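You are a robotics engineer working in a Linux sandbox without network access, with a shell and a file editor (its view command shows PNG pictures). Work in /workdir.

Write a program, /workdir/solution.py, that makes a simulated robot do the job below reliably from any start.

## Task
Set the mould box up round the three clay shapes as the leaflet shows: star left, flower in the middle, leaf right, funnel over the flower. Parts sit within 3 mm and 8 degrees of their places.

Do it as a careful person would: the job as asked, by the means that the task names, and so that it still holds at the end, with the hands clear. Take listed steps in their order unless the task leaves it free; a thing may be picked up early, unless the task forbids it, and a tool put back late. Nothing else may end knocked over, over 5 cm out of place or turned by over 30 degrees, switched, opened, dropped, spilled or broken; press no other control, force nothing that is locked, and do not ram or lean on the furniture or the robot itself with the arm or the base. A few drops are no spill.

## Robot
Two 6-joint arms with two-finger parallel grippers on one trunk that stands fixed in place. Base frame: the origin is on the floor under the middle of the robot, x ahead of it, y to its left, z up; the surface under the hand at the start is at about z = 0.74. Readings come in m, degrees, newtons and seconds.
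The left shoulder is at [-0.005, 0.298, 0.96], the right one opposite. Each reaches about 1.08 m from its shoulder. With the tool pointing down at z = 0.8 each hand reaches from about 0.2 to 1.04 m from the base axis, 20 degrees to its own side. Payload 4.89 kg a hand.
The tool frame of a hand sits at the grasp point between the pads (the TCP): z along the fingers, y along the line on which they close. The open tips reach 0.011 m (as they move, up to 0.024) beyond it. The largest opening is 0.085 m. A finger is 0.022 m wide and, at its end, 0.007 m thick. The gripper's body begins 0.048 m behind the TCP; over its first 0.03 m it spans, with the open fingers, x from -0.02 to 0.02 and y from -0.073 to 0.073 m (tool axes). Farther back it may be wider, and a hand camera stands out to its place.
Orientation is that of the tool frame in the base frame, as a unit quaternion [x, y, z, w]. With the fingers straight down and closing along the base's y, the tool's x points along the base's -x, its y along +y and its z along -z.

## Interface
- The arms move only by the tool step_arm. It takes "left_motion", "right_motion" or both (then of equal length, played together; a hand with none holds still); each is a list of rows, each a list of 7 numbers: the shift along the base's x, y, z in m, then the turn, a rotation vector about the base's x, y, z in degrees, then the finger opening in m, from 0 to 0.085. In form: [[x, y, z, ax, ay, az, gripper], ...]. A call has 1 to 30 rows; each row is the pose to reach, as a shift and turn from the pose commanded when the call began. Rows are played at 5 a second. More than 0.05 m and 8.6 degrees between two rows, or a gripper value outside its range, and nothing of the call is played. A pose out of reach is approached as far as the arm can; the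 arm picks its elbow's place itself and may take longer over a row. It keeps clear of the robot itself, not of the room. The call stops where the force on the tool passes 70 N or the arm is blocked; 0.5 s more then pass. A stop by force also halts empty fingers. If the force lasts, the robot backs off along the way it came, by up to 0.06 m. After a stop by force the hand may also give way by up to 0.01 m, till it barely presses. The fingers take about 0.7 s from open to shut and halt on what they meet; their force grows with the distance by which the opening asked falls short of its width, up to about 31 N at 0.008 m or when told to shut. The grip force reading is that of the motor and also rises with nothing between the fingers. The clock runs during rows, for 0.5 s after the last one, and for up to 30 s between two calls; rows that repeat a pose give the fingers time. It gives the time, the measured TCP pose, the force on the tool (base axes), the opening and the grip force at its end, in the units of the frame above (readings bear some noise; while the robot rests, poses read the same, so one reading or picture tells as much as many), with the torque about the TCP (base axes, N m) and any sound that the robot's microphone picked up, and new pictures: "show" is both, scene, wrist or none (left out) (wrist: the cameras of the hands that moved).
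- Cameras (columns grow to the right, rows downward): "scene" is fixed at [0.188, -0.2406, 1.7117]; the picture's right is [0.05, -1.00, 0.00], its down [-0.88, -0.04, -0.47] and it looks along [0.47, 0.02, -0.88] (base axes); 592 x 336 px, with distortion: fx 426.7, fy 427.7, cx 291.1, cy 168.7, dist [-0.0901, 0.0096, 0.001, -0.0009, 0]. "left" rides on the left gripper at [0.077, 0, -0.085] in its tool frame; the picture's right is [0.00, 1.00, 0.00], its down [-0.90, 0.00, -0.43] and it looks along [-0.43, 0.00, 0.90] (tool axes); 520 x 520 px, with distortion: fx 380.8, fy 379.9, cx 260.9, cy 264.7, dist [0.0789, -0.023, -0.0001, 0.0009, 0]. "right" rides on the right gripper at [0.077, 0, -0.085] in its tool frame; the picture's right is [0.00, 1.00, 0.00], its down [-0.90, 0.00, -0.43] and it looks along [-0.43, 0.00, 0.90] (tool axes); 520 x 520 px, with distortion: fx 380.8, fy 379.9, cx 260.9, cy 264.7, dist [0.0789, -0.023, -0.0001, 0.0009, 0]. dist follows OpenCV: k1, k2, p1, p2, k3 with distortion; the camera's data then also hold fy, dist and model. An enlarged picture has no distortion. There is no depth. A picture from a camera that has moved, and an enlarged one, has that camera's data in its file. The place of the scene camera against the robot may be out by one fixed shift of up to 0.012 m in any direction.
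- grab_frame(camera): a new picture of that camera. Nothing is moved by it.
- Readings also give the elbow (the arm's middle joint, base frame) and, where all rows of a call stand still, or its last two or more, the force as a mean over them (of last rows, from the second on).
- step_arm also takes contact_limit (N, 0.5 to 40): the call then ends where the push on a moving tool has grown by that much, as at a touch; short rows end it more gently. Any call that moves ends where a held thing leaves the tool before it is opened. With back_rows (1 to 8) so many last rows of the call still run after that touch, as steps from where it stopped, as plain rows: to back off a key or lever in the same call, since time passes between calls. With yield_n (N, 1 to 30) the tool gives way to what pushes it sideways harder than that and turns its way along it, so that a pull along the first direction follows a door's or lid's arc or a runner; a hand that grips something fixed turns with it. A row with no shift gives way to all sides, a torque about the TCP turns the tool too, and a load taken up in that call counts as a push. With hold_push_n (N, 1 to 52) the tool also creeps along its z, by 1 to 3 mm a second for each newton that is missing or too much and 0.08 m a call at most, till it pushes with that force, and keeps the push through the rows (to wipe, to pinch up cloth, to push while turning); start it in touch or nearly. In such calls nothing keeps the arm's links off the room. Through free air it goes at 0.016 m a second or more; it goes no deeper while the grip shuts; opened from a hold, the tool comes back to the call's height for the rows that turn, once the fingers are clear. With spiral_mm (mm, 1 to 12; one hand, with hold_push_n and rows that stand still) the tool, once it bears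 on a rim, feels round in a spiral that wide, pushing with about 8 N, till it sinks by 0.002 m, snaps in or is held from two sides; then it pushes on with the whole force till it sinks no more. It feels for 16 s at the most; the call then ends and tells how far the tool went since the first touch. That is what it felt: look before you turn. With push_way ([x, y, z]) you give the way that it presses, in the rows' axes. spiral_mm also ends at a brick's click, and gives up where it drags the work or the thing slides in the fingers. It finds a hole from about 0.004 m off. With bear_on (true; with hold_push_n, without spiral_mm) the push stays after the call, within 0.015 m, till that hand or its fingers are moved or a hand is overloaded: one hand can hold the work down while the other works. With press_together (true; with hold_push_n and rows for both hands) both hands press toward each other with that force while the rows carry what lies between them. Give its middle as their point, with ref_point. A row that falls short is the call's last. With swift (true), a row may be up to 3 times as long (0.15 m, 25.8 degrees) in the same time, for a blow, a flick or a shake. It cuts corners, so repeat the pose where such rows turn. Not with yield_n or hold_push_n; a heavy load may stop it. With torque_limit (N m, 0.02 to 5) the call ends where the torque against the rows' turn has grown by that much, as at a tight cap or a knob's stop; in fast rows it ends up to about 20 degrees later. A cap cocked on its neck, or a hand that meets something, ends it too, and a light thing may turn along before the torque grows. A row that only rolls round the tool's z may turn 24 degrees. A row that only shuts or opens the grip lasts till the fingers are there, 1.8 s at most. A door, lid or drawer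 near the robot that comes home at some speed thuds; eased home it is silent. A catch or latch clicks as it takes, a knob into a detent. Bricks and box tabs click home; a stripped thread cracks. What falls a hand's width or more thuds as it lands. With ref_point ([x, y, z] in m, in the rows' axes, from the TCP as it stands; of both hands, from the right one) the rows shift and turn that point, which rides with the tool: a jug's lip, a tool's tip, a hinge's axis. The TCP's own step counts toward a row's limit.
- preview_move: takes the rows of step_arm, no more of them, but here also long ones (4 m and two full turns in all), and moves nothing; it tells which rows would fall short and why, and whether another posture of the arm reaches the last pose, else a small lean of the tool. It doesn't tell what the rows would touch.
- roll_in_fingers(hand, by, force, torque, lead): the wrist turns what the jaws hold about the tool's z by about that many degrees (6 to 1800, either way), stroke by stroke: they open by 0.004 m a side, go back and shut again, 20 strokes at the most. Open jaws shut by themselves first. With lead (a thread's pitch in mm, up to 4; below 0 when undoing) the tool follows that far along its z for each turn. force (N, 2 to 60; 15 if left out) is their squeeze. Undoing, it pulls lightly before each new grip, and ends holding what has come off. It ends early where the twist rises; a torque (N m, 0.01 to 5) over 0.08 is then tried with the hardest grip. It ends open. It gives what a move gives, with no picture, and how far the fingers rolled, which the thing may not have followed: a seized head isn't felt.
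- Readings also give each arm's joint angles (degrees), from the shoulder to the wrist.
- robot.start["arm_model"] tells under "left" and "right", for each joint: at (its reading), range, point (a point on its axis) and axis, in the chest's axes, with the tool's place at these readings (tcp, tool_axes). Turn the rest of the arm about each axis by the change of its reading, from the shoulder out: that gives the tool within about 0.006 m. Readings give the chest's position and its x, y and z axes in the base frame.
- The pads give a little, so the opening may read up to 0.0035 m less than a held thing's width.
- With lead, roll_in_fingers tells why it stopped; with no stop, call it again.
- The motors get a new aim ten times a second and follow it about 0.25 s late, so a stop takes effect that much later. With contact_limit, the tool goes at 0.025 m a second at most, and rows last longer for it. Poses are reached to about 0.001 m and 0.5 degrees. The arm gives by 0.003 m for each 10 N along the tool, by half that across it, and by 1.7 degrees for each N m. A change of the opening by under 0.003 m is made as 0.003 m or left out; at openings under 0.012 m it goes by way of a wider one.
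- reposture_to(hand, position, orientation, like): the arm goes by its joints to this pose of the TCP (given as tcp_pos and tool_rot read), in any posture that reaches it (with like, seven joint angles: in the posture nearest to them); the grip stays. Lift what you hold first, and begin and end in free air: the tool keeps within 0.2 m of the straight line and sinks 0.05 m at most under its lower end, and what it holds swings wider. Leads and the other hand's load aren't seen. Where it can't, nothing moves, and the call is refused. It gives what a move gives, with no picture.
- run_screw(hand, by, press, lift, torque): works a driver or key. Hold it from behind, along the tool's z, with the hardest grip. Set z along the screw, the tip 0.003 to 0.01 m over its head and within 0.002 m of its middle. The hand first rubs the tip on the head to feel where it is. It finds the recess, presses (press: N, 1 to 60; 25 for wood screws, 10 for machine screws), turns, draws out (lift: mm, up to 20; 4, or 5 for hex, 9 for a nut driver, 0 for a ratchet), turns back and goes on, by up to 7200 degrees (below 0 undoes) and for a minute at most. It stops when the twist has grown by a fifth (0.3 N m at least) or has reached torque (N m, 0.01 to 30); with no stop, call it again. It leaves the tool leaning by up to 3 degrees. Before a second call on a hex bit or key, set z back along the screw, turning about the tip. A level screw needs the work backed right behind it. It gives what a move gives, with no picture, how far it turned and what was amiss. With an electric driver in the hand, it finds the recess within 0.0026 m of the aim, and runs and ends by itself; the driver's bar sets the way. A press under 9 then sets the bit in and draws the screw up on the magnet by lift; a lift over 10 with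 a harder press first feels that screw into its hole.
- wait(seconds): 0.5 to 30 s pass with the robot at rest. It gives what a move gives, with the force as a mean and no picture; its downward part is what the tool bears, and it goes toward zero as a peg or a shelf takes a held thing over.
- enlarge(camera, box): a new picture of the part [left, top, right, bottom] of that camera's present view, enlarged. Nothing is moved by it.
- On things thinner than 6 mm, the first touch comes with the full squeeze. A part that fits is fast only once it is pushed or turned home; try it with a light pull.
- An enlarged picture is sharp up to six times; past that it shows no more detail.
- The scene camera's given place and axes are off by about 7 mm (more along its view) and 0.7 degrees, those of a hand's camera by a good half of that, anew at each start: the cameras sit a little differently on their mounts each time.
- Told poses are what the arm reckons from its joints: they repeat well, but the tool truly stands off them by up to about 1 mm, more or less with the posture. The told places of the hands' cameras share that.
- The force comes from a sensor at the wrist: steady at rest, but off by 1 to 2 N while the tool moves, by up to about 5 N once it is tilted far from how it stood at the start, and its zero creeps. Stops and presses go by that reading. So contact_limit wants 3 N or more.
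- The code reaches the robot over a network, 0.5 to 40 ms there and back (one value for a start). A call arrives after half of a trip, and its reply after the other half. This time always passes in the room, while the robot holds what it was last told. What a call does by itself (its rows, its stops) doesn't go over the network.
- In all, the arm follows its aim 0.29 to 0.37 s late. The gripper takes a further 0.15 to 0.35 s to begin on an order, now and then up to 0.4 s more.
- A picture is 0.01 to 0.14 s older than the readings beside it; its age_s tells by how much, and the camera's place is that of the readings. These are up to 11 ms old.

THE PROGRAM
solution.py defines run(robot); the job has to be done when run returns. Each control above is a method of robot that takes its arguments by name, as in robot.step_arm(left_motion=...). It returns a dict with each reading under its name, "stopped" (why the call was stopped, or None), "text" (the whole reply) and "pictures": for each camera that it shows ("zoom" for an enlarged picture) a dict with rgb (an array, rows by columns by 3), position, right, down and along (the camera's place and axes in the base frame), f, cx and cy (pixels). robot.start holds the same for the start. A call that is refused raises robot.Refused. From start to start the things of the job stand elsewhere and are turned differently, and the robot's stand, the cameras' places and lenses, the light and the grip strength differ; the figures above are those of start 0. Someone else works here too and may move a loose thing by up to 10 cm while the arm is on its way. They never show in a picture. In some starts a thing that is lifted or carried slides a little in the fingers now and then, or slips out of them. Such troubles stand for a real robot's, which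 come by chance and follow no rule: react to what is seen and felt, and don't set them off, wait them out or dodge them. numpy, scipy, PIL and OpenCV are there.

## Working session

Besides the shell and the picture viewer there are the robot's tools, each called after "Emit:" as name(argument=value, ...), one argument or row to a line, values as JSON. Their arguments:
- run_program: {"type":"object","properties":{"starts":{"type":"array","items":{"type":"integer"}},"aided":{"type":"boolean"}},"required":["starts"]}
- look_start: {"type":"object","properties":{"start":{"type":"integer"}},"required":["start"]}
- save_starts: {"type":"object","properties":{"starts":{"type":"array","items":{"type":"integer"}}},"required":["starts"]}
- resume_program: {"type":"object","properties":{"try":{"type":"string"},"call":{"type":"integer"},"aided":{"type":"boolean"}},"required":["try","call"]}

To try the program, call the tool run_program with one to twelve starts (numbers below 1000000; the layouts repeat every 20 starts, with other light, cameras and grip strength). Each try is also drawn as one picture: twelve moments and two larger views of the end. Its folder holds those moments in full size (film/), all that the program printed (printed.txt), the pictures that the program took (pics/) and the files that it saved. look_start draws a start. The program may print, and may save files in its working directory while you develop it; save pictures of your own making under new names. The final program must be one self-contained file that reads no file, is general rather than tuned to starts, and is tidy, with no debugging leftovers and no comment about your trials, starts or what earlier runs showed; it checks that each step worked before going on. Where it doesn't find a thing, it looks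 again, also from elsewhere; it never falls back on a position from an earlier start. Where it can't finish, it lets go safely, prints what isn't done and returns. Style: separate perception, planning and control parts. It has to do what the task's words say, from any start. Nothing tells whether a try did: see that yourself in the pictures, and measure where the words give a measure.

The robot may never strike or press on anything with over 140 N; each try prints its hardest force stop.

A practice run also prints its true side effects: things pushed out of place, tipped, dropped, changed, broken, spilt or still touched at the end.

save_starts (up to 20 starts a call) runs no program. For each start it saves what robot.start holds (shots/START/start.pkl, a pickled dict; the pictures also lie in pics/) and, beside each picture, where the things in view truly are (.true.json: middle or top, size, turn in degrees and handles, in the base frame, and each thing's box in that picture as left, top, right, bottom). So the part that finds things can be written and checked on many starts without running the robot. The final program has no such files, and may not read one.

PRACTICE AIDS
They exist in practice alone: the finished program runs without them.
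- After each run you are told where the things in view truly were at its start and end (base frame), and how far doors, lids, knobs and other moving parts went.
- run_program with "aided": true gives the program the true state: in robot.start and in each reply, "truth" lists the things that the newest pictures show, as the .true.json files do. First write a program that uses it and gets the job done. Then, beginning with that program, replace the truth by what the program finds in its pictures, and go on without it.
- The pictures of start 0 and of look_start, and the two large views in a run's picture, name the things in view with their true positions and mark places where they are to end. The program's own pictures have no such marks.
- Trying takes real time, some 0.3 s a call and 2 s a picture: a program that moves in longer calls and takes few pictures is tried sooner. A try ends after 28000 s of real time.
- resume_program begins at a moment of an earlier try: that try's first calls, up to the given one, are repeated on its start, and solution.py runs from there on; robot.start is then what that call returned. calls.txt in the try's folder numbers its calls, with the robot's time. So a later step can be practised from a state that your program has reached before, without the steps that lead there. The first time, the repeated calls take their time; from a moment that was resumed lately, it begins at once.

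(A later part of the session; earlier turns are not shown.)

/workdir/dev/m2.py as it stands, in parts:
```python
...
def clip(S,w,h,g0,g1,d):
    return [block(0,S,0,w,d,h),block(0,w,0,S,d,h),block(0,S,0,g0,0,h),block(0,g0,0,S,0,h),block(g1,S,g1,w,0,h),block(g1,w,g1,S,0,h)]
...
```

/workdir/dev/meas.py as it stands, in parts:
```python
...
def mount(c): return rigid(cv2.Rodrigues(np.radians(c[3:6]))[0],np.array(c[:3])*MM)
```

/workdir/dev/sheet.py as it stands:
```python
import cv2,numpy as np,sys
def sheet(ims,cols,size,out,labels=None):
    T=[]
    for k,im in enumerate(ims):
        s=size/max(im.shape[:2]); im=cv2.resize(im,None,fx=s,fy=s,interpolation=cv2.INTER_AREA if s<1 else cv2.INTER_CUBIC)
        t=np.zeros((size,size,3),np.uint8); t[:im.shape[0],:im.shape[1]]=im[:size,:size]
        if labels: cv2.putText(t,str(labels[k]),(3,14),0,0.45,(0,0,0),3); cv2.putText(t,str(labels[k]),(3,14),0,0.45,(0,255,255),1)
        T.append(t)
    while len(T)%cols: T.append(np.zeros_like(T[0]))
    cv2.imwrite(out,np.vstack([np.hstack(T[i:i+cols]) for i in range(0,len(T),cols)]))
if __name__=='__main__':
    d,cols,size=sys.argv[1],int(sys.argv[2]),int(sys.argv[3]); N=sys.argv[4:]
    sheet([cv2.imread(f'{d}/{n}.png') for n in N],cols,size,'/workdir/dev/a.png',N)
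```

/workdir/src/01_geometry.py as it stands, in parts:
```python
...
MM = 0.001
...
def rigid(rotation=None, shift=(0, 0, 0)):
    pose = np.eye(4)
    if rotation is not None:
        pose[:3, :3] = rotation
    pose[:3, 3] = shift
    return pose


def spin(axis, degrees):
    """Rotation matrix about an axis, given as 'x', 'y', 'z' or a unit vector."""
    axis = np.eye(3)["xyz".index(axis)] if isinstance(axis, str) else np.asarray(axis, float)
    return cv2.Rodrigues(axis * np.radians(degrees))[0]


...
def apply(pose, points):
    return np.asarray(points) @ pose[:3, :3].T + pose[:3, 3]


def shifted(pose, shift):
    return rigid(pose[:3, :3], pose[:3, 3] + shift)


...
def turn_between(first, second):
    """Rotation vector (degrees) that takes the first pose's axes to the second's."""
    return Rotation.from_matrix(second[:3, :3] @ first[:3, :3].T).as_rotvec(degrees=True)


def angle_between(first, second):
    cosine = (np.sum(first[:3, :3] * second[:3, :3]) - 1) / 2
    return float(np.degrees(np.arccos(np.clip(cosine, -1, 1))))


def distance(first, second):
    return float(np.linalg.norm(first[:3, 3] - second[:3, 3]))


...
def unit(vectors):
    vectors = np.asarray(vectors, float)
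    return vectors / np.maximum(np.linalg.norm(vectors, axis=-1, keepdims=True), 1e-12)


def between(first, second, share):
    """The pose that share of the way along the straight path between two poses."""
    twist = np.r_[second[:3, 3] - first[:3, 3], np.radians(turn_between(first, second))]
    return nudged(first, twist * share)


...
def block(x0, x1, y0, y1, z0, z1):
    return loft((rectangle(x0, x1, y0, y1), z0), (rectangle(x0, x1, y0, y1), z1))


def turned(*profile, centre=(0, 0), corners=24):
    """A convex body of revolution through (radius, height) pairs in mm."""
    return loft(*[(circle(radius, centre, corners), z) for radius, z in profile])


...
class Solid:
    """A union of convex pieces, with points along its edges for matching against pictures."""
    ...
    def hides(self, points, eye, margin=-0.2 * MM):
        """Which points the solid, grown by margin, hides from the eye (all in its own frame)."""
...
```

View /workdir/dev/a.png

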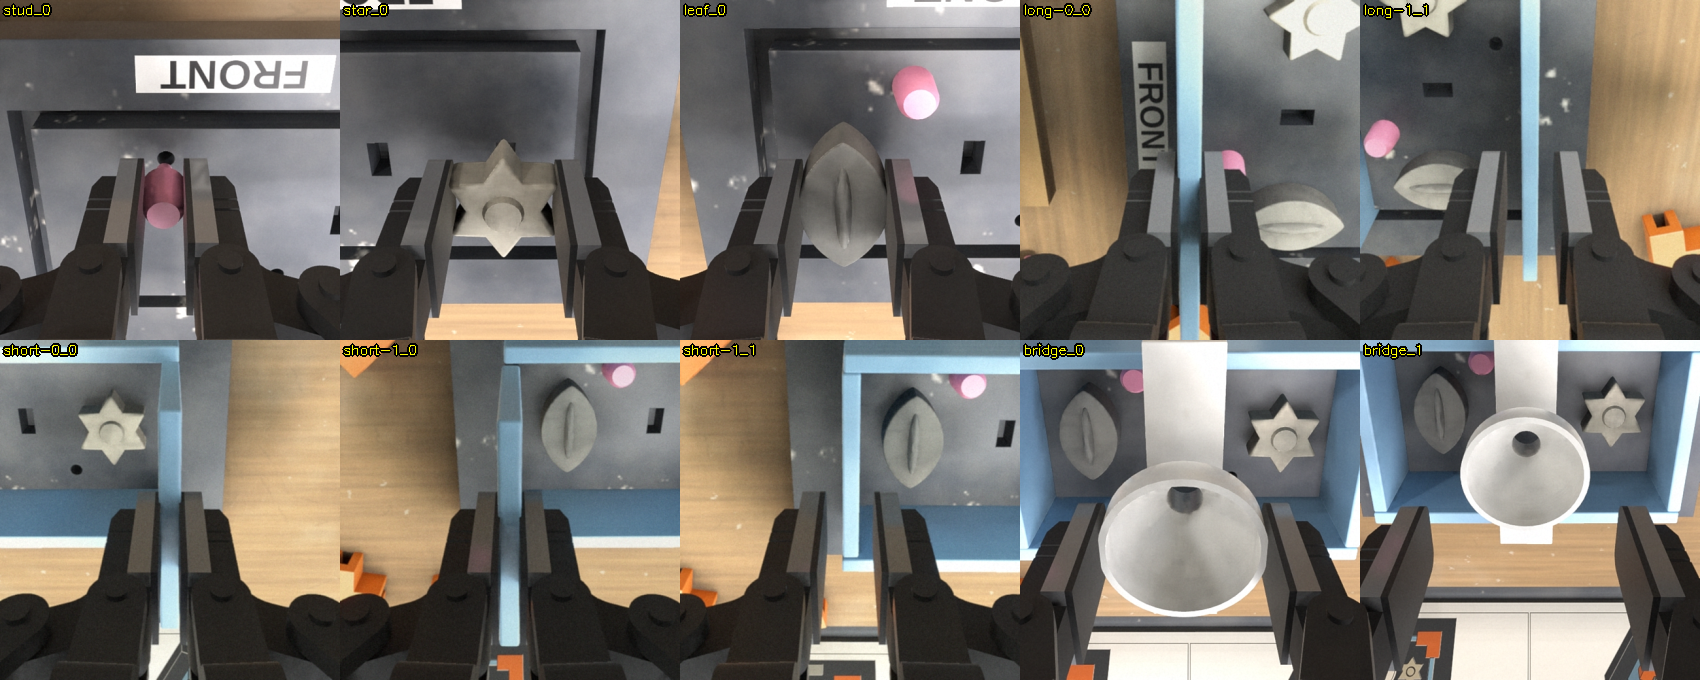

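```bash
cd /workdir; cat > src/00_head.py <<'E'
"""Sets the mould box up round the three clay shapes, in the order of the leaflet.

Perception finds the parts by colour and measures them by matching the edges of their models to
hand-camera pictures. Planning picks grips that are clear of everything both where a part lies
and where it goes, and passes a part from hand to hand where it has to be turned over. Control
moves the arms and lowers each part into its place by touch.
"""
import functools
import itertools
from dataclasses import dataclass, field

import cv2
import numpy as np
from scipy.spatial.transform import Rotation
E
cat > src/03_robot_model.py <<'E'
# =============================================================================================
# Models of the robot: gripper shape and arm kinematics
# =============================================================================================

WIDEST = 0.085
PAD_HALF_WIDTH = 11 * MM
PAD_LENGTH = 37.5 * MM
TOOL_DOWN = np.diag([-1.0, 1.0, -1.0])


def tip_reach(opening):
    """How far the fingertips reach beyond the TCP; the linkage swings them out as they close."""
    return np.sqrt(0.0575 ** 2 - (opening / 2 - 0.0057) ** 2) - 0.033


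@functools.lru_cache(maxsize=None)
def gripper_solid(opening_mm, fingers_only=False):
    """The gripper with its camera, in the tool frame."""
    half, tip = opening_mm / 2, tip_reach(opening_mm * MM) / MM
    pieces = []
    for side in (1, -1):
        def finger(x, y0, y1, z0, z1):
            return block(-x, x, *sorted((side * y0, side * y1)), z0, z1)
        pieces += [finger(11, half, half + 7.3, tip - 37.5, tip),
                   finger(7.5, half + 7, half + 13.5, tip - 40, tip - 5.5),
                   finger(14, half + 1, half + 32, tip - 56, tip - 36),
                   finger(19.5, 8, max(half + 33, 62), -95, tip - 50)]
    if not fingers_only:
        pieces += [block(-20, 20, -40, 40, -100, -48), turned((41, -160), (41, -90), corners=12),
                   block(55, 103, -17, 17, -122, -82), block(-58, -30, -17, 17, -118, -74)]
    return Solid(pieces, spacing=3 * MM)


def gripper_at(opening, fingers_only=False):
    return gripper_solid(int(round(opening / MM)), fingers_only)


class Kinematics:
    """Forward and inverse kinematics of one arm, kept to the posture that it starts in."""

    def __init__(self, start, side):
        model = start["arm_model"][side]
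        self.used = [i for i, axis in enumerate(model["axis"]) if any(axis)]
        chest = rigid(np.array(start["chest axes"], float).T, start["chest position"])
        self.rest = np.array(model["at"], float)[self.used]
        self.points = apply(chest, np.array(model["point"], float)[self.used])
        self.axes = unit(np.array(model["axis"], float)[self.used] @ chest[:3, :3].T)
        self.tool = chest @ rigid(Rotation.from_matrix(np.array(model["tool_axes"]).T).as_matrix(), model["tcp"])
        self.low, self.high = (np.array(model["range"], float)[self.used] + [4, -4]).T
        self.low[2] = max(self.low[2], 12)                                 # elbow not stretched
        self.low[4], self.high[4] = 18, min(self.high[4], 162)             # wrist not singular

    def forward(self, joints):
        """The tool's pose, and a point on and the direction of each joint's axis."""
        motion, points, axes = np.eye(4), [], []
        for point, axis, angle in zip(self.points, self.axes, joints - self.rest):
            points.append(apply(motion, point))
            axes.append(motion[:3, :3] @ axis)
            rotation = spin(axis, angle)
            motion = motion @ rigid(rotation, point - rotation @ point)
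        return motion @ self.tool, np.array(points), np.array(axes)

    def inverse(self, goal, seed=None):
        """Joint angles that reach the pose within their ranges, or None."""
        joints = np.array(self.rest if seed is None else seed, float)
        for _ in range(40):
            pose, points, axes = self.forward(joints)
            error = np.r_[goal[:3, 3] - pose[:3, 3], 0.3 * cv2.Rodrigues(goal[:3, :3] @ pose[:3, :3].T)[0].ravel()]
            if np.linalg.norm(error) < 0.2 * MM and angle_between(pose, goal) < 1:
                joints[5] = (joints[5] + 180) % 360 - 180
                return joints if np.all((joints >= self.low) & (joints <= self.high)) else None
            jacobian = np.c_[np.cross(axes, pose[:3, 3] - points), 0.3 * axes].T
            step = np.degrees(np.linalg.solve(jacobian.T @ jacobian + 1e-5 * np.eye(6), jacobian.T @ error))
            joints += step * min(1.0, 25 / (np.abs(step[:5]).max() + 1e-9))
            joints[:5] = np.clip(joints[:5], self.low[:5] - 3, self.high[:5] + 3)
        return None

    def link_balls(self, joints):
        """Centres of balls of LINK_RADIUS that cover the forearm and the wrist."""
        pose, points, axes = self.forward(joints)
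        elbow, wrist = points[2], points[3]
        chain = [elbow + share * (wrist - elbow) for share in np.linspace(0, 1, 6)]
        return np.array(chain + [points[4], points[5], points[5] + 0.06 * pose[:3, 2]])


LINK_RADIUS = 0.07
E
cat > src/04_pictures.py <<'E'
# =============================================================================================
# Perception: pictures
# =============================================================================================

class Camera:
    """A hand camera: its lens, and its mount in the tool frame as told and as calibrated."""

    def __init__(self, start, side):
        data = start["pictures"][side]
        tool = rigid(Rotation.from_quat(start[side + "_tool_rot"]).as_matrix(), start[side + "_tcp_pos"])
        self.told_mount = inverse(tool) @ rigid(camera_axes(data), data["position"])
        self.mount = self.told_mount.copy()
        self.f, self.centre = data["f"], np.array([data["cx"], data["cy"]])
        self.size = np.array(data["rgb"].shape[1::-1])


def camera_axes(data):
    return Rotation.from_matrix(np.stack([data["right"], data["down"], data["along"]], 1)).as_matrix()


class Picture:
    """A hand-camera picture free of distortion, with the tool's pose when it was taken."""

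    def __init__(self, data, camera, tcp, opening):
        self.camera, self.opening = camera, opening
        self.tool = rigid(camera_axes(data) @ camera.told_mount[:3, :3].T, tcp)
        self.f, self.centre = float(data["f"]), np.array([data["cx"], data["cy"]], float)
        self.rgb = np.asarray(data["rgb"], np.uint8)
        if data.get("dist") is not None:
            lens = np.array([[self.f, 0, self.centre[0]], [0, data.get("fy", self.f), self.centre[1]], [0, 0, 1]])
            ideal = np.array([[self.f, 0, self.centre[0]], [0, self.f, self.centre[1]], [0, 0, 1]])
            maps = cv2.initUndistortRectifyMap(lens, np.asarray(data["dist"], float), None, ideal,
                                               self.rgb.shape[1::-1], cv2.CV_32FC1)
            self.rgb = cv2.remap(self.rgb, *maps, cv2.INTER_LINEAR, borderMode=cv2.BORDER_REPLICATE)
        self.size = np.array(self.rgb.shape[1::-1])
        self._blurred = {}

    @property
    def pose(self):
        return self.tool @ self.camera.mount

    def project(self, points):
        local = apply(inverse(self.pose), points)
        return local[..., :2] / np.maximum(local[..., 2:], 1e-3) * self.f + self.centre

    def rays(self, pixels):
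        flat = (np.asarray(pixels, float) - self.centre) / self.f
        return np.concatenate([flat, np.ones_like(flat[..., :1])], -1) @ self.pose[:3, :3].T

    def on_level(self, pixels, z):
        """Where the pixels' rays meet the horizontal plane at height z."""
        eye, rays = self.pose[:3, 3], self.rays(pixels)
        return eye + rays * (z - eye[2]) / np.minimum(rays[..., 2:], -1e-3)

    def pixel_size(self, point):
        """The length that one pixel spans at that point."""
        return max(apply(inverse(self.pose), point)[2], 0.02) / self.f

    def holds(self, pixels, border=3):
        return np.all((pixels >= border) & (pixels < self.size - border), axis=-1)

    def blurred(self, sigma):
        sigma = 2 ** (round(2 * np.log2(sigma)) / 2)
        if sigma not in self._blurred:
            if len(self._blurred) > 4:
                self._blurred.clear()
            self._blurred[sigma] = cv2.GaussianBlur(self.rgb.astype(np.float32), (0, 0), sigma)
        return self._blurred[sigma]

    def behind_fingers(self, points, margin=1.2 * MM):
        to_tool = inverse(self.tool)
        fingers = gripper_at(self.opening, fingers_only=True)
        return fingers.hides(apply(to_tool, points), self.camera.mount[:3, 3], margin)


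def sample(image, pixels):
    pixels = np.asarray(pixels, np.float32)
    grid = pixels.reshape(len(pixels), -1, 2)
    values = cv2.remap(image, grid[..., 0], grid[..., 1], cv2.INTER_LINEAR, borderMode=cv2.BORDER_REPLICATE)
    return values.reshape(pixels.shape[:-1] + image.shape[2:])
E
cat > src/08_hand.py <<'E'
# =============================================================================================
# Control: one arm with its gripper and camera
# =============================================================================================

class Trouble(Exception):
    """A step did not work; the message tells what was seen or felt."""


class Hand:
    def __init__(self, robot, side):
        self.robot, self.side = robot, side
        self.kinematics = Kinematics(robot.start, side)
        self.camera = Camera(robot.start, side)
        self.reading = robot.start
        self.aim = self.pose
        self.opening = min(WIDEST, self.width)

    @property
    def pose(self):
        rotation = Rotation.from_quat(self.reading[self.side + "_tool_rot"]).as_matrix()
        return rigid(rotation, self.reading[self.side + "_tcp_pos"])

    @property
    def joints(self):
        return np.array(self.reading[self.side + "_joint angles"], float)[self.kinematics.used]

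    @property
    def width(self):
        return float(self.reading[self.side + "_width"])

    @property
    def force(self):
        return np.array(self.reading[self.side + "_ft_force"], float)

    def play(self, poses, **options):
        """Plays poses as rows; returns why the robot stopped early, or None."""
        poses = list(poses)
        while poses:
            count = 1
            while count < min(30, len(poses)) and angle_between(self.aim, poses[count]) < 160:
                count += 1
            rows = [np.r_[pose[:3, 3] - self.aim[:3, 3], turn_between(self.aim, pose), self.opening].tolist()
                    for pose in poses[:count]]
            self.reading = self.robot.step_arm(**{self.side + "_motion": rows}, **options)
            self.aim, poses = poses[count - 1], poses[count:]
            if self.reading["stopped"]:
                self.aim = self.pose
                return self.reading["stopped"]
        return None

    def move(self, *goals, stride=0.04, **options):
        """Goes along straight lines through the goals, easing into the last one."""
        poses, last = [], self.aim
        for goal in goals:
            count = int(np.ceil(max(distance(last, goal) / stride, angle_between(last, goal) / 8, 1e-6)))
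            poses += [between(last, goal, (k + 1) / count) for k in range(count)]
            last = goal
        eased = between(poses[-2] if len(poses) > 1 else self.aim, last, 0.8)
        return self.play(poses[:-1] + [eased, last, last], **options)

    def swing(self, goal):
        """Poses along a straight line to the goal that turn the way the joints allow."""
        start, end = self.joints, self.kinematics.inverse(goal)
        if end is None:
            raise Trouble(f"the {self.side} arm cannot reach {goal[:3, 3].round(3)}")
        count = int(np.ceil(np.abs(end - start).max() / 24))
        poses = []
        for share in np.arange(1, count) / max(count, 1):
            rotation = self.kinematics.forward(start + share * (end - start))[0][:3, :3]
            poses.append(rigid(rotation, between(self.aim, goal, share)[:3, 3]))
        return poses + [goal]

    def set_opening(self, opening):
        self.opening = float(np.clip(opening, 0, WIDEST))
        return self.play([self.aim] * 3)

    def look(self, point=None, half_width=None):
        """The whole view, or an enlargement that shows half_width round the point."""
        camera = self.camera
        if point is None:
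            data = self.robot.grab_frame(camera=self.side)["pictures"][self.side]
        else:
            local = apply(inverse(self.pose @ camera.mount), point)
            half = np.clip(camera.f * half_width / local[2], camera.size.min() / 12, camera.size.min() / 2 - 12)
            middle = np.clip(local[:2] / local[2] * camera.f + camera.centre, half, camera.size - half)
            box = [int(value) for value in np.r_[middle - half, middle + half]]
            data = self.robot.enlarge(camera=self.side, box=box)["pictures"]["zoom"]
        return Picture(data, camera, self.pose[:3, 3], self.width)

    def view_pose(self, point, span, heading, slant):
        """The tool pose that looks at the point from span away, slant degrees off the vertical,
        along the heading."""
        along = self.camera.mount[:3, 2]
        own_slant = np.degrees(np.arctan2(-along[0], along[2]))
        rotation = spin("z", heading) @ spin("y", own_slant - slant) @ TOOL_DOWN
        return rigid(rotation, point - rotation @ (span * along + self.camera.mount[:3, 3]))
E
cat > dev/e4.py <<'E'
import pickle, json
def run(robot):
    H={s:Hand(robot,s) for s in('left','right')}; L,R=H['left'],H['right']; out=[]; state={}
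    class Spy:
        def __getattr__(s,n):
            def f(**k):
                r=getattr(robot,n)(**k); state['r']=r; return r
            return f
    L.robot=R.robot=Spy()
    def shot(h,name,*a):
        p=h.look(*a); r=state['r']; d=list(r['pictures'].values())[0]
        out.append(dict(name=name,side=h.side,data=d,tcp=h.pose[:3,3],width=h.width,truth=r.get('truth')))
        return r.get('truth')
    def go(h,goal,zmin=.95):
        up=shifted(h.aim,[0,0,max(0,zmin-h.aim[2,3])]); top=shifted(goal,[0,0,max(0,zmin-goal[2,3])])
        old=h.aim; h.aim=up; path=h.swing(top); h.aim=old
        s=h.move(up,*path,goal)
        if s: print('STOP',s)
    def view(h,name,p,span,heads,slant,half,zmin=.86):
        for hd in heads:
            g=h.view_pose(np.array(p),span,hd,slant)
            if h.kinematics.inverse(g) is not None:
                go(h,g,zmin); return shot(h,name,*([] if half is None else [np.array(p),half]))
        print('no view',name); return []
    park=lambda h:go(h,rigid(TOOL_DOWN,[.45,.42 if h is L else -.42,1.05]))
    T=[]
    for h,y in((R,-.3),(L,.2),):
        if h is R: park(L)
        T+=view(h,'survey',[.65,y*.6,.75],.52,[0],10,None)
        if h is R: park(R)
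    b=[t for t in T if 'base' in t['name']]
    if b: B=np.array(b[0]['centre'])+[0,0,.011]
    else:
        w=min([t for t in T if 'long' in t['name']],key=lambda t:t['centre'][0]); B=np.array(w['centre'])+[.095,-.22,-.007]
    T=[]
    for h in (L,R):
        s=1 if h is R else -1
        for k,(hd,sl,d) in enumerate([(0,40,.27),(90,25,.26),(0,12,.25),(-70,40,.22)]):
            view(h,'calib',B,d,[hd*s,hd*s*.6],sl,.11)
        for dx,dy in ([(-.13,.02),(.04,.16)] if h is L else [(.06,-.24),(-.14,-.24)]):
            T=view(h,'tile',B+[dx,dy,-.02],.34,[0],15,None)+T
        if h is L:
            for hd,sl in((-30,15),(-70,40)): view(h,'close wall',B+[-.012,.22,0],.28,[hd],sl,.12,.92)
            park(L)
    things=[]
    for t in T:
        if not any(o['name']==t['name'] and np.linalg.norm(np.subtract(o['centre'],t['centre']))<.005 for o in things): things.append(t)
    done=set()
    for t in sorted(things,key=lambda t:(t['centre'][0]>B[0]-.06,t['centre'][1])):
        n=t['name'].split()[-1]; p=t['centre']
        if n in('star','flower','leaf') or (n=='stud' and (t['tilt']>5 or n not in done)) or (n in('clip','bridge') and n not in done):
            done.add(n); half=.07 if n=='bridge' else .04
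            view(R,'close '+n,p,.2,[0,30],15,half)
            view(R,'close '+n,p,.2,[80,50,30],45,half)
            if n in('star','flower','leaf'): view(R,'close '+n,p,.22,[-20,0,20,40,-60,80],68 if t['tilt']<10 else 45,half)
    st={k:v for k,v in robot.start.items() if k!='text'}
    for o in out: o['data']=dict(o['data'],rgb=cv2.imencode('.png',o['data']['rgb'])[1])
    pickle.dump(dict(start=st,pics=out,B=B),open('data.pkl','wb'))
E
cat src/00_head.py src/01_geometry.py src/03_robot_model.py src/04_pictures.py src/08_hand.py dev/e4.py > solution.py
```

```text
(no output)
```

Emit:
run_program(
  starts=[1,4],
  aided=true,
)

```text
start 1: the program ran to its end; ended at 122 s after 65 calls; force stops 0; side effects: none; picture: runs/007_start1/film.png
truly, at the start (base frame, m): cream clay star middle [0.492, -0.155, 0.75], turned -11.0 degrees; brown clay flower middle [0.613, -0.24, 0.765], turned -90.0 degrees; grey clay leaf middle [0.541, -0.148, 0.752], turned 8.0 degrees; pink key stud middle [0.586, 0.134, 0.764], turned -21.0 degrees; pink key stud middle [0.585, 0.104, 0.764], turned 68.0 degrees; long blue wall middle [0.633, 0.24, 0.781], turned -90.0 degrees; long blue wall middle [0.743, 0.24, 0.781], turned -90.0 degrees; short blue wall middle [0.798, 0.24, 0.781], turned -90.0 degrees; short blue wall middle [0.688, 0.24, 0.781], turned -90.0 degrees; orange corner clip middle [0.746, -0.16, 0.761], turned 18.0 degrees; orange corner clip middle [0.83, -0.152, 0.761], turned 27.0 degrees; orange corner clip middle [0.685, -0.183, 0.761], turned -169.0 degrees; orange corner clip middle [0.854, -0.019, 0.761], turned -166.0 degrees; white funnel bridge middle [0.795, -0.285, 0.773], turned -75.0 degrees; yellow t-shirt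 middle [0.717, -0.475, 0.775], its own corners (two of the hem, then the upper outer ends) [[0.637, -0.47, 0.742], [0.712, -0.452, 0.741], [0.734, -0.573, 0.741], [0.656, -0.402, 0.743]], the middle of its top edge [0.809, -0.527, 0.742], 17% lying open; black mould base middle [0.728, 0.02, 0.763], turned -90.0 degrees
truly, at the end (base frame, m): cream clay star middle [0.492, -0.155, 0.75], turned -11.0 degrees; brown clay flower middle [0.613, -0.24, 0.765], turned -90.0 degrees; grey clay leaf middle [0.541, -0.148, 0.752], turned 8.0 degrees; pink key stud middle [0.586, 0.134, 0.764], turned -21.0 degrees; pink key stud middle [0.585, 0.104, 0.764], turned 68.0 degrees; long blue wall middle [0.633, 0.24, 0.781], turned -90.0 degrees; long blue wall middle [0.743, 0.24, 0.781], turned -90.0 degrees; short blue wall middle [0.798, 0.24, 0.781], turned -90.0 degrees; short blue wall middle [0.688, 0.24, 0.781], turned -90.0 degrees; orange corner clip middle [0.746, -0.16, 0.761], turned 18.0 degrees; orange corner clip middle [0.83, -0.152, 0.761], turned 27.0 degrees; orange corner clip middle [0.685, -0.183, 0.761], turned -169.0 degrees; orange corner clip middle [0.854, -0.019, 0.761], turned -166.0 degrees; white funnel bridge middle [0.795, -0.285, 0.773], turned -75.0 degrees; black mould base middle [0.728, 0.02, 0.763], turned -90.0 degrees; yellow t-shirt middle [0.717, -0.475, 0.775], its own corners (two of the hem, then the upper outer ends) [[0.637, -0.47, 0.742], [0.712, -0.452, 0.741], [0.734, -0.573, 0.741], [0.656, -0.402, 0.743]], the middle of its top edge [0.809, -0.527, 0.742], 17% lying open

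start 4: the program ran to its end; ended at 126 s after 65 calls; force stops 0; side effects: none; picture: runs/007_start4/film.png
truly, at the start (base frame, m): cream clay star middle [0.492, -0.285, 0.751], turned -52.0 degrees; brown clay flower middle [0.584, -0.431, 0.763], turned -60.0 degrees; grey clay leaf middle [0.492, -0.223, 0.752], turned -44.0 degrees; pink key stud middle [0.501, 0.016, 0.752], turned 59.0 degrees; pink key stud middle [0.549, -0.021, 0.764], turned 146.0 degrees; long blue wall middle [0.583, 0.14, 0.781], turned -90.0 degrees; long blue wall middle [0.693, 0.14, 0.781], turned -90.0 degrees; short blue wall middle [0.748, 0.14, 0.781], turned -90.0 degrees; short blue wall middle [0.638, 0.14, 0.781], turned -90.0 degrees; orange corner clip middle [0.642, -0.211, 0.761], turned -164.0 degrees; orange corner clip middle [0.789, -0.27, 0.761], turned -66.0 degrees; orange corner clip middle [0.779, -0.166, 0.761], turned -8.0 degrees; orange corner clip middle [0.71, -0.284, 0.761], turned -155.0 degrees; white funnel bridge middle [0.767, -0.356, 0.773], turned 81.0 degrees; yellow t-shirt middle [0.667, -0.575, 0.775], its own corners (two of the hem, then the upper outer ends) [[0.587, -0.57, 0.742], [0.662, -0.552, 0.741], [0.684, -0.673, 0.741], [0.607, -0.502, 0.743]], the middle of its top edge [0.759, -0.627, 0.742], 17% lying open; black mould base middle [0.678, -0.08, 0.763], turned -90.0 degrees
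truly, at the end (base frame, m): cream clay star middle [0.492, -0.285, 0.751], turned -52.0 degrees; brown clay flower middle [0.584, -0.431, 0.763], turned -60.0 degrees; grey clay leaf middle [0.492, -0.223, 0.752], turned -44.0 degrees; pink key stud middle [0.501, 0.016, 0.752], turned 59.0 degrees; pink key stud middle [0.549, -0.021, 0.764], turned 146.0 degrees; long blue wall middle [0.583, 0.14, 0.781], turned -90.0 degrees; long blue wall middle [0.693, 0.14, 0.781], turned -90.0 degrees; short blue wall middle [0.748, 0.14, 0.781], turned -90.0 degrees; short blue wall middle [0.638, 0.14, 0.781], turned -90.0 degrees; orange corner clip middle [0.642, -0.211, 0.761], turned -164.0 degrees; orange corner clip middle [0.789, -0.27, 0.761], turned -66.0 degrees; orange corner clip middle [0.779, -0.166, 0.761], turned -8.0 degrees; orange corner clip middle [0.71, -0.284, 0.761], turned -155.0 degrees; white funnel bridge middle [0.767, -0.356, 0.773], turned 81.0 degrees; black mould base middle [0.678, -0.08, 0.763], turned -90.0 degrees; yellow t-shirt middle [0.667, -0.575, 0.775], its own corners (two of the hem, then the upper outer ends) [[0.587, -0.57, 0.742], [0.662, -0.552, 0.741], [0.684, -0.673, 0.741], [0.607, -0.502, 0.743]], the middle of its top edge [0.759, -0.627, 0.742], 17% lying open
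```

```bash
cd /workdir/dev; cat > env.py <<'E'
import glob, pickle, sys, time, os
os.environ.setdefault('OMP_NUM_THREADS','1'); os.environ.setdefault('OPENBLAS_NUM_THREADS','1')
_src=''.join(open(f).read()+'\n\n' for f in sorted(glob.glob('/workdir/src/*.py')))
open('/tmp/_all.py','w').write(_src)
exec(compile(_src,'/tmp/_all.py','exec'))
from sheet import sheet
np.set_printoptions(suppress=True,linewidth=200,precision=3)
def load(i):
    f=sorted(glob.glob(f'/workdir/runs/*_start{i}/data.pkl'))[-1]; D=pickle.load(open(f,'rb'))
    cams={s:Camera(D['start'],s) for s in('left','right')}; P=[]
    for o in D['pics']:
        d=dict(o['data'],rgb=cv2.imdecode(o['data']['rgb'],1)); p=Picture(d,cams[o['side']],o['tcp'],o['width']); p.name=o['name']; p.side=o['side']; p.truth=o['truth']; P.append(p)
    D['cams']=cams; D['P']=P; return D
def bgr(p): return p.rgb[:,:,::-1].copy()
E
python3 -c "
from env import *
P=load(1)['P']; Q=load(4)['P']
S=[p for p in P if p.name in('survey','tile')]+[p for p in P if p.name=='calib'][4:]+[p for p in P if p.name.startswith('close')][:9]+[p for p in Q if p.name.split()[-1] in('leaf','star','flower')]
sheet([bgr(p) for p in S],7,270,'a.png',[p.name for p in S])
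"
```

```text
(no output)
```

View /workdir/dev/a.png

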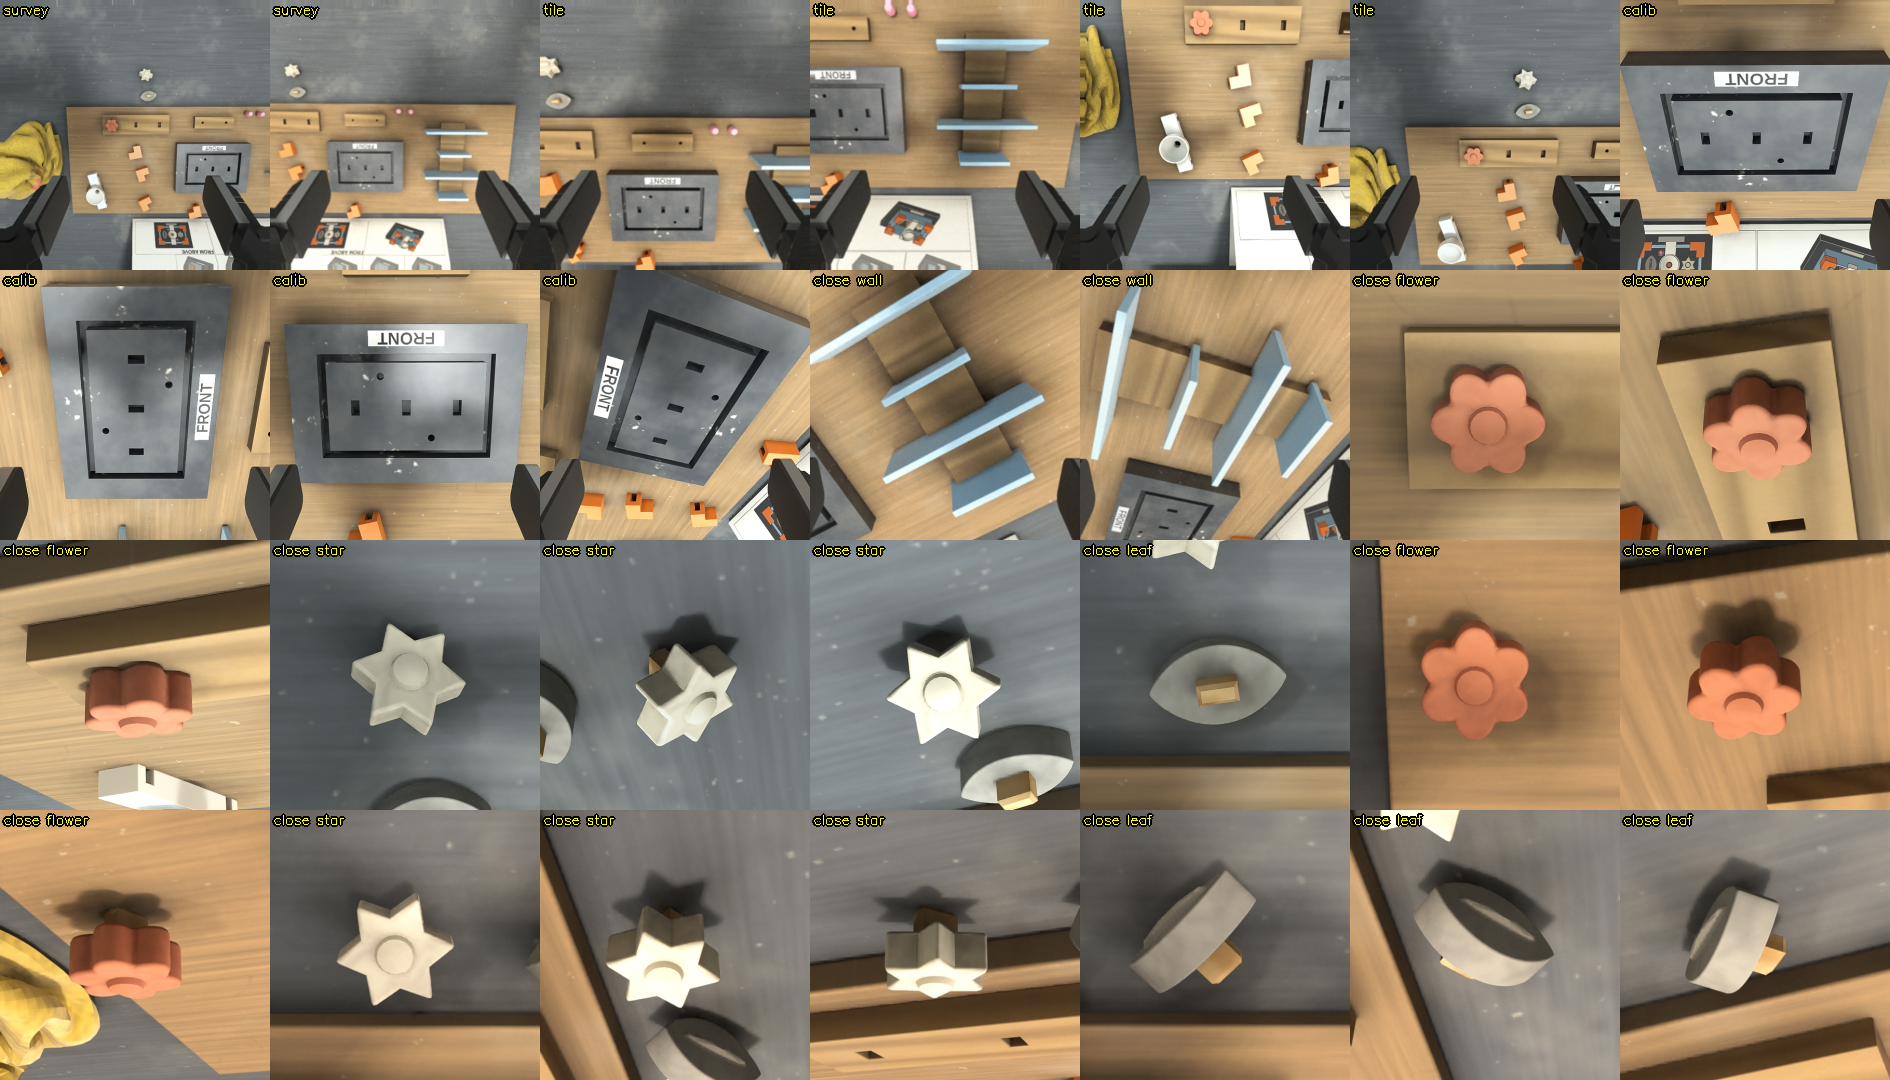

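```bash
cd /workdir; sed -i 's/68 if t/75 if t/; s/p,.22,\[-20/p,.25,[-20/' dev/e4.py; cat src/00_head.py src/01_geometry.py src/03_robot_model.py src/04_pictures.py src/08_hand.py dev/e4.py > solution.py
```

```text
(no output)
```

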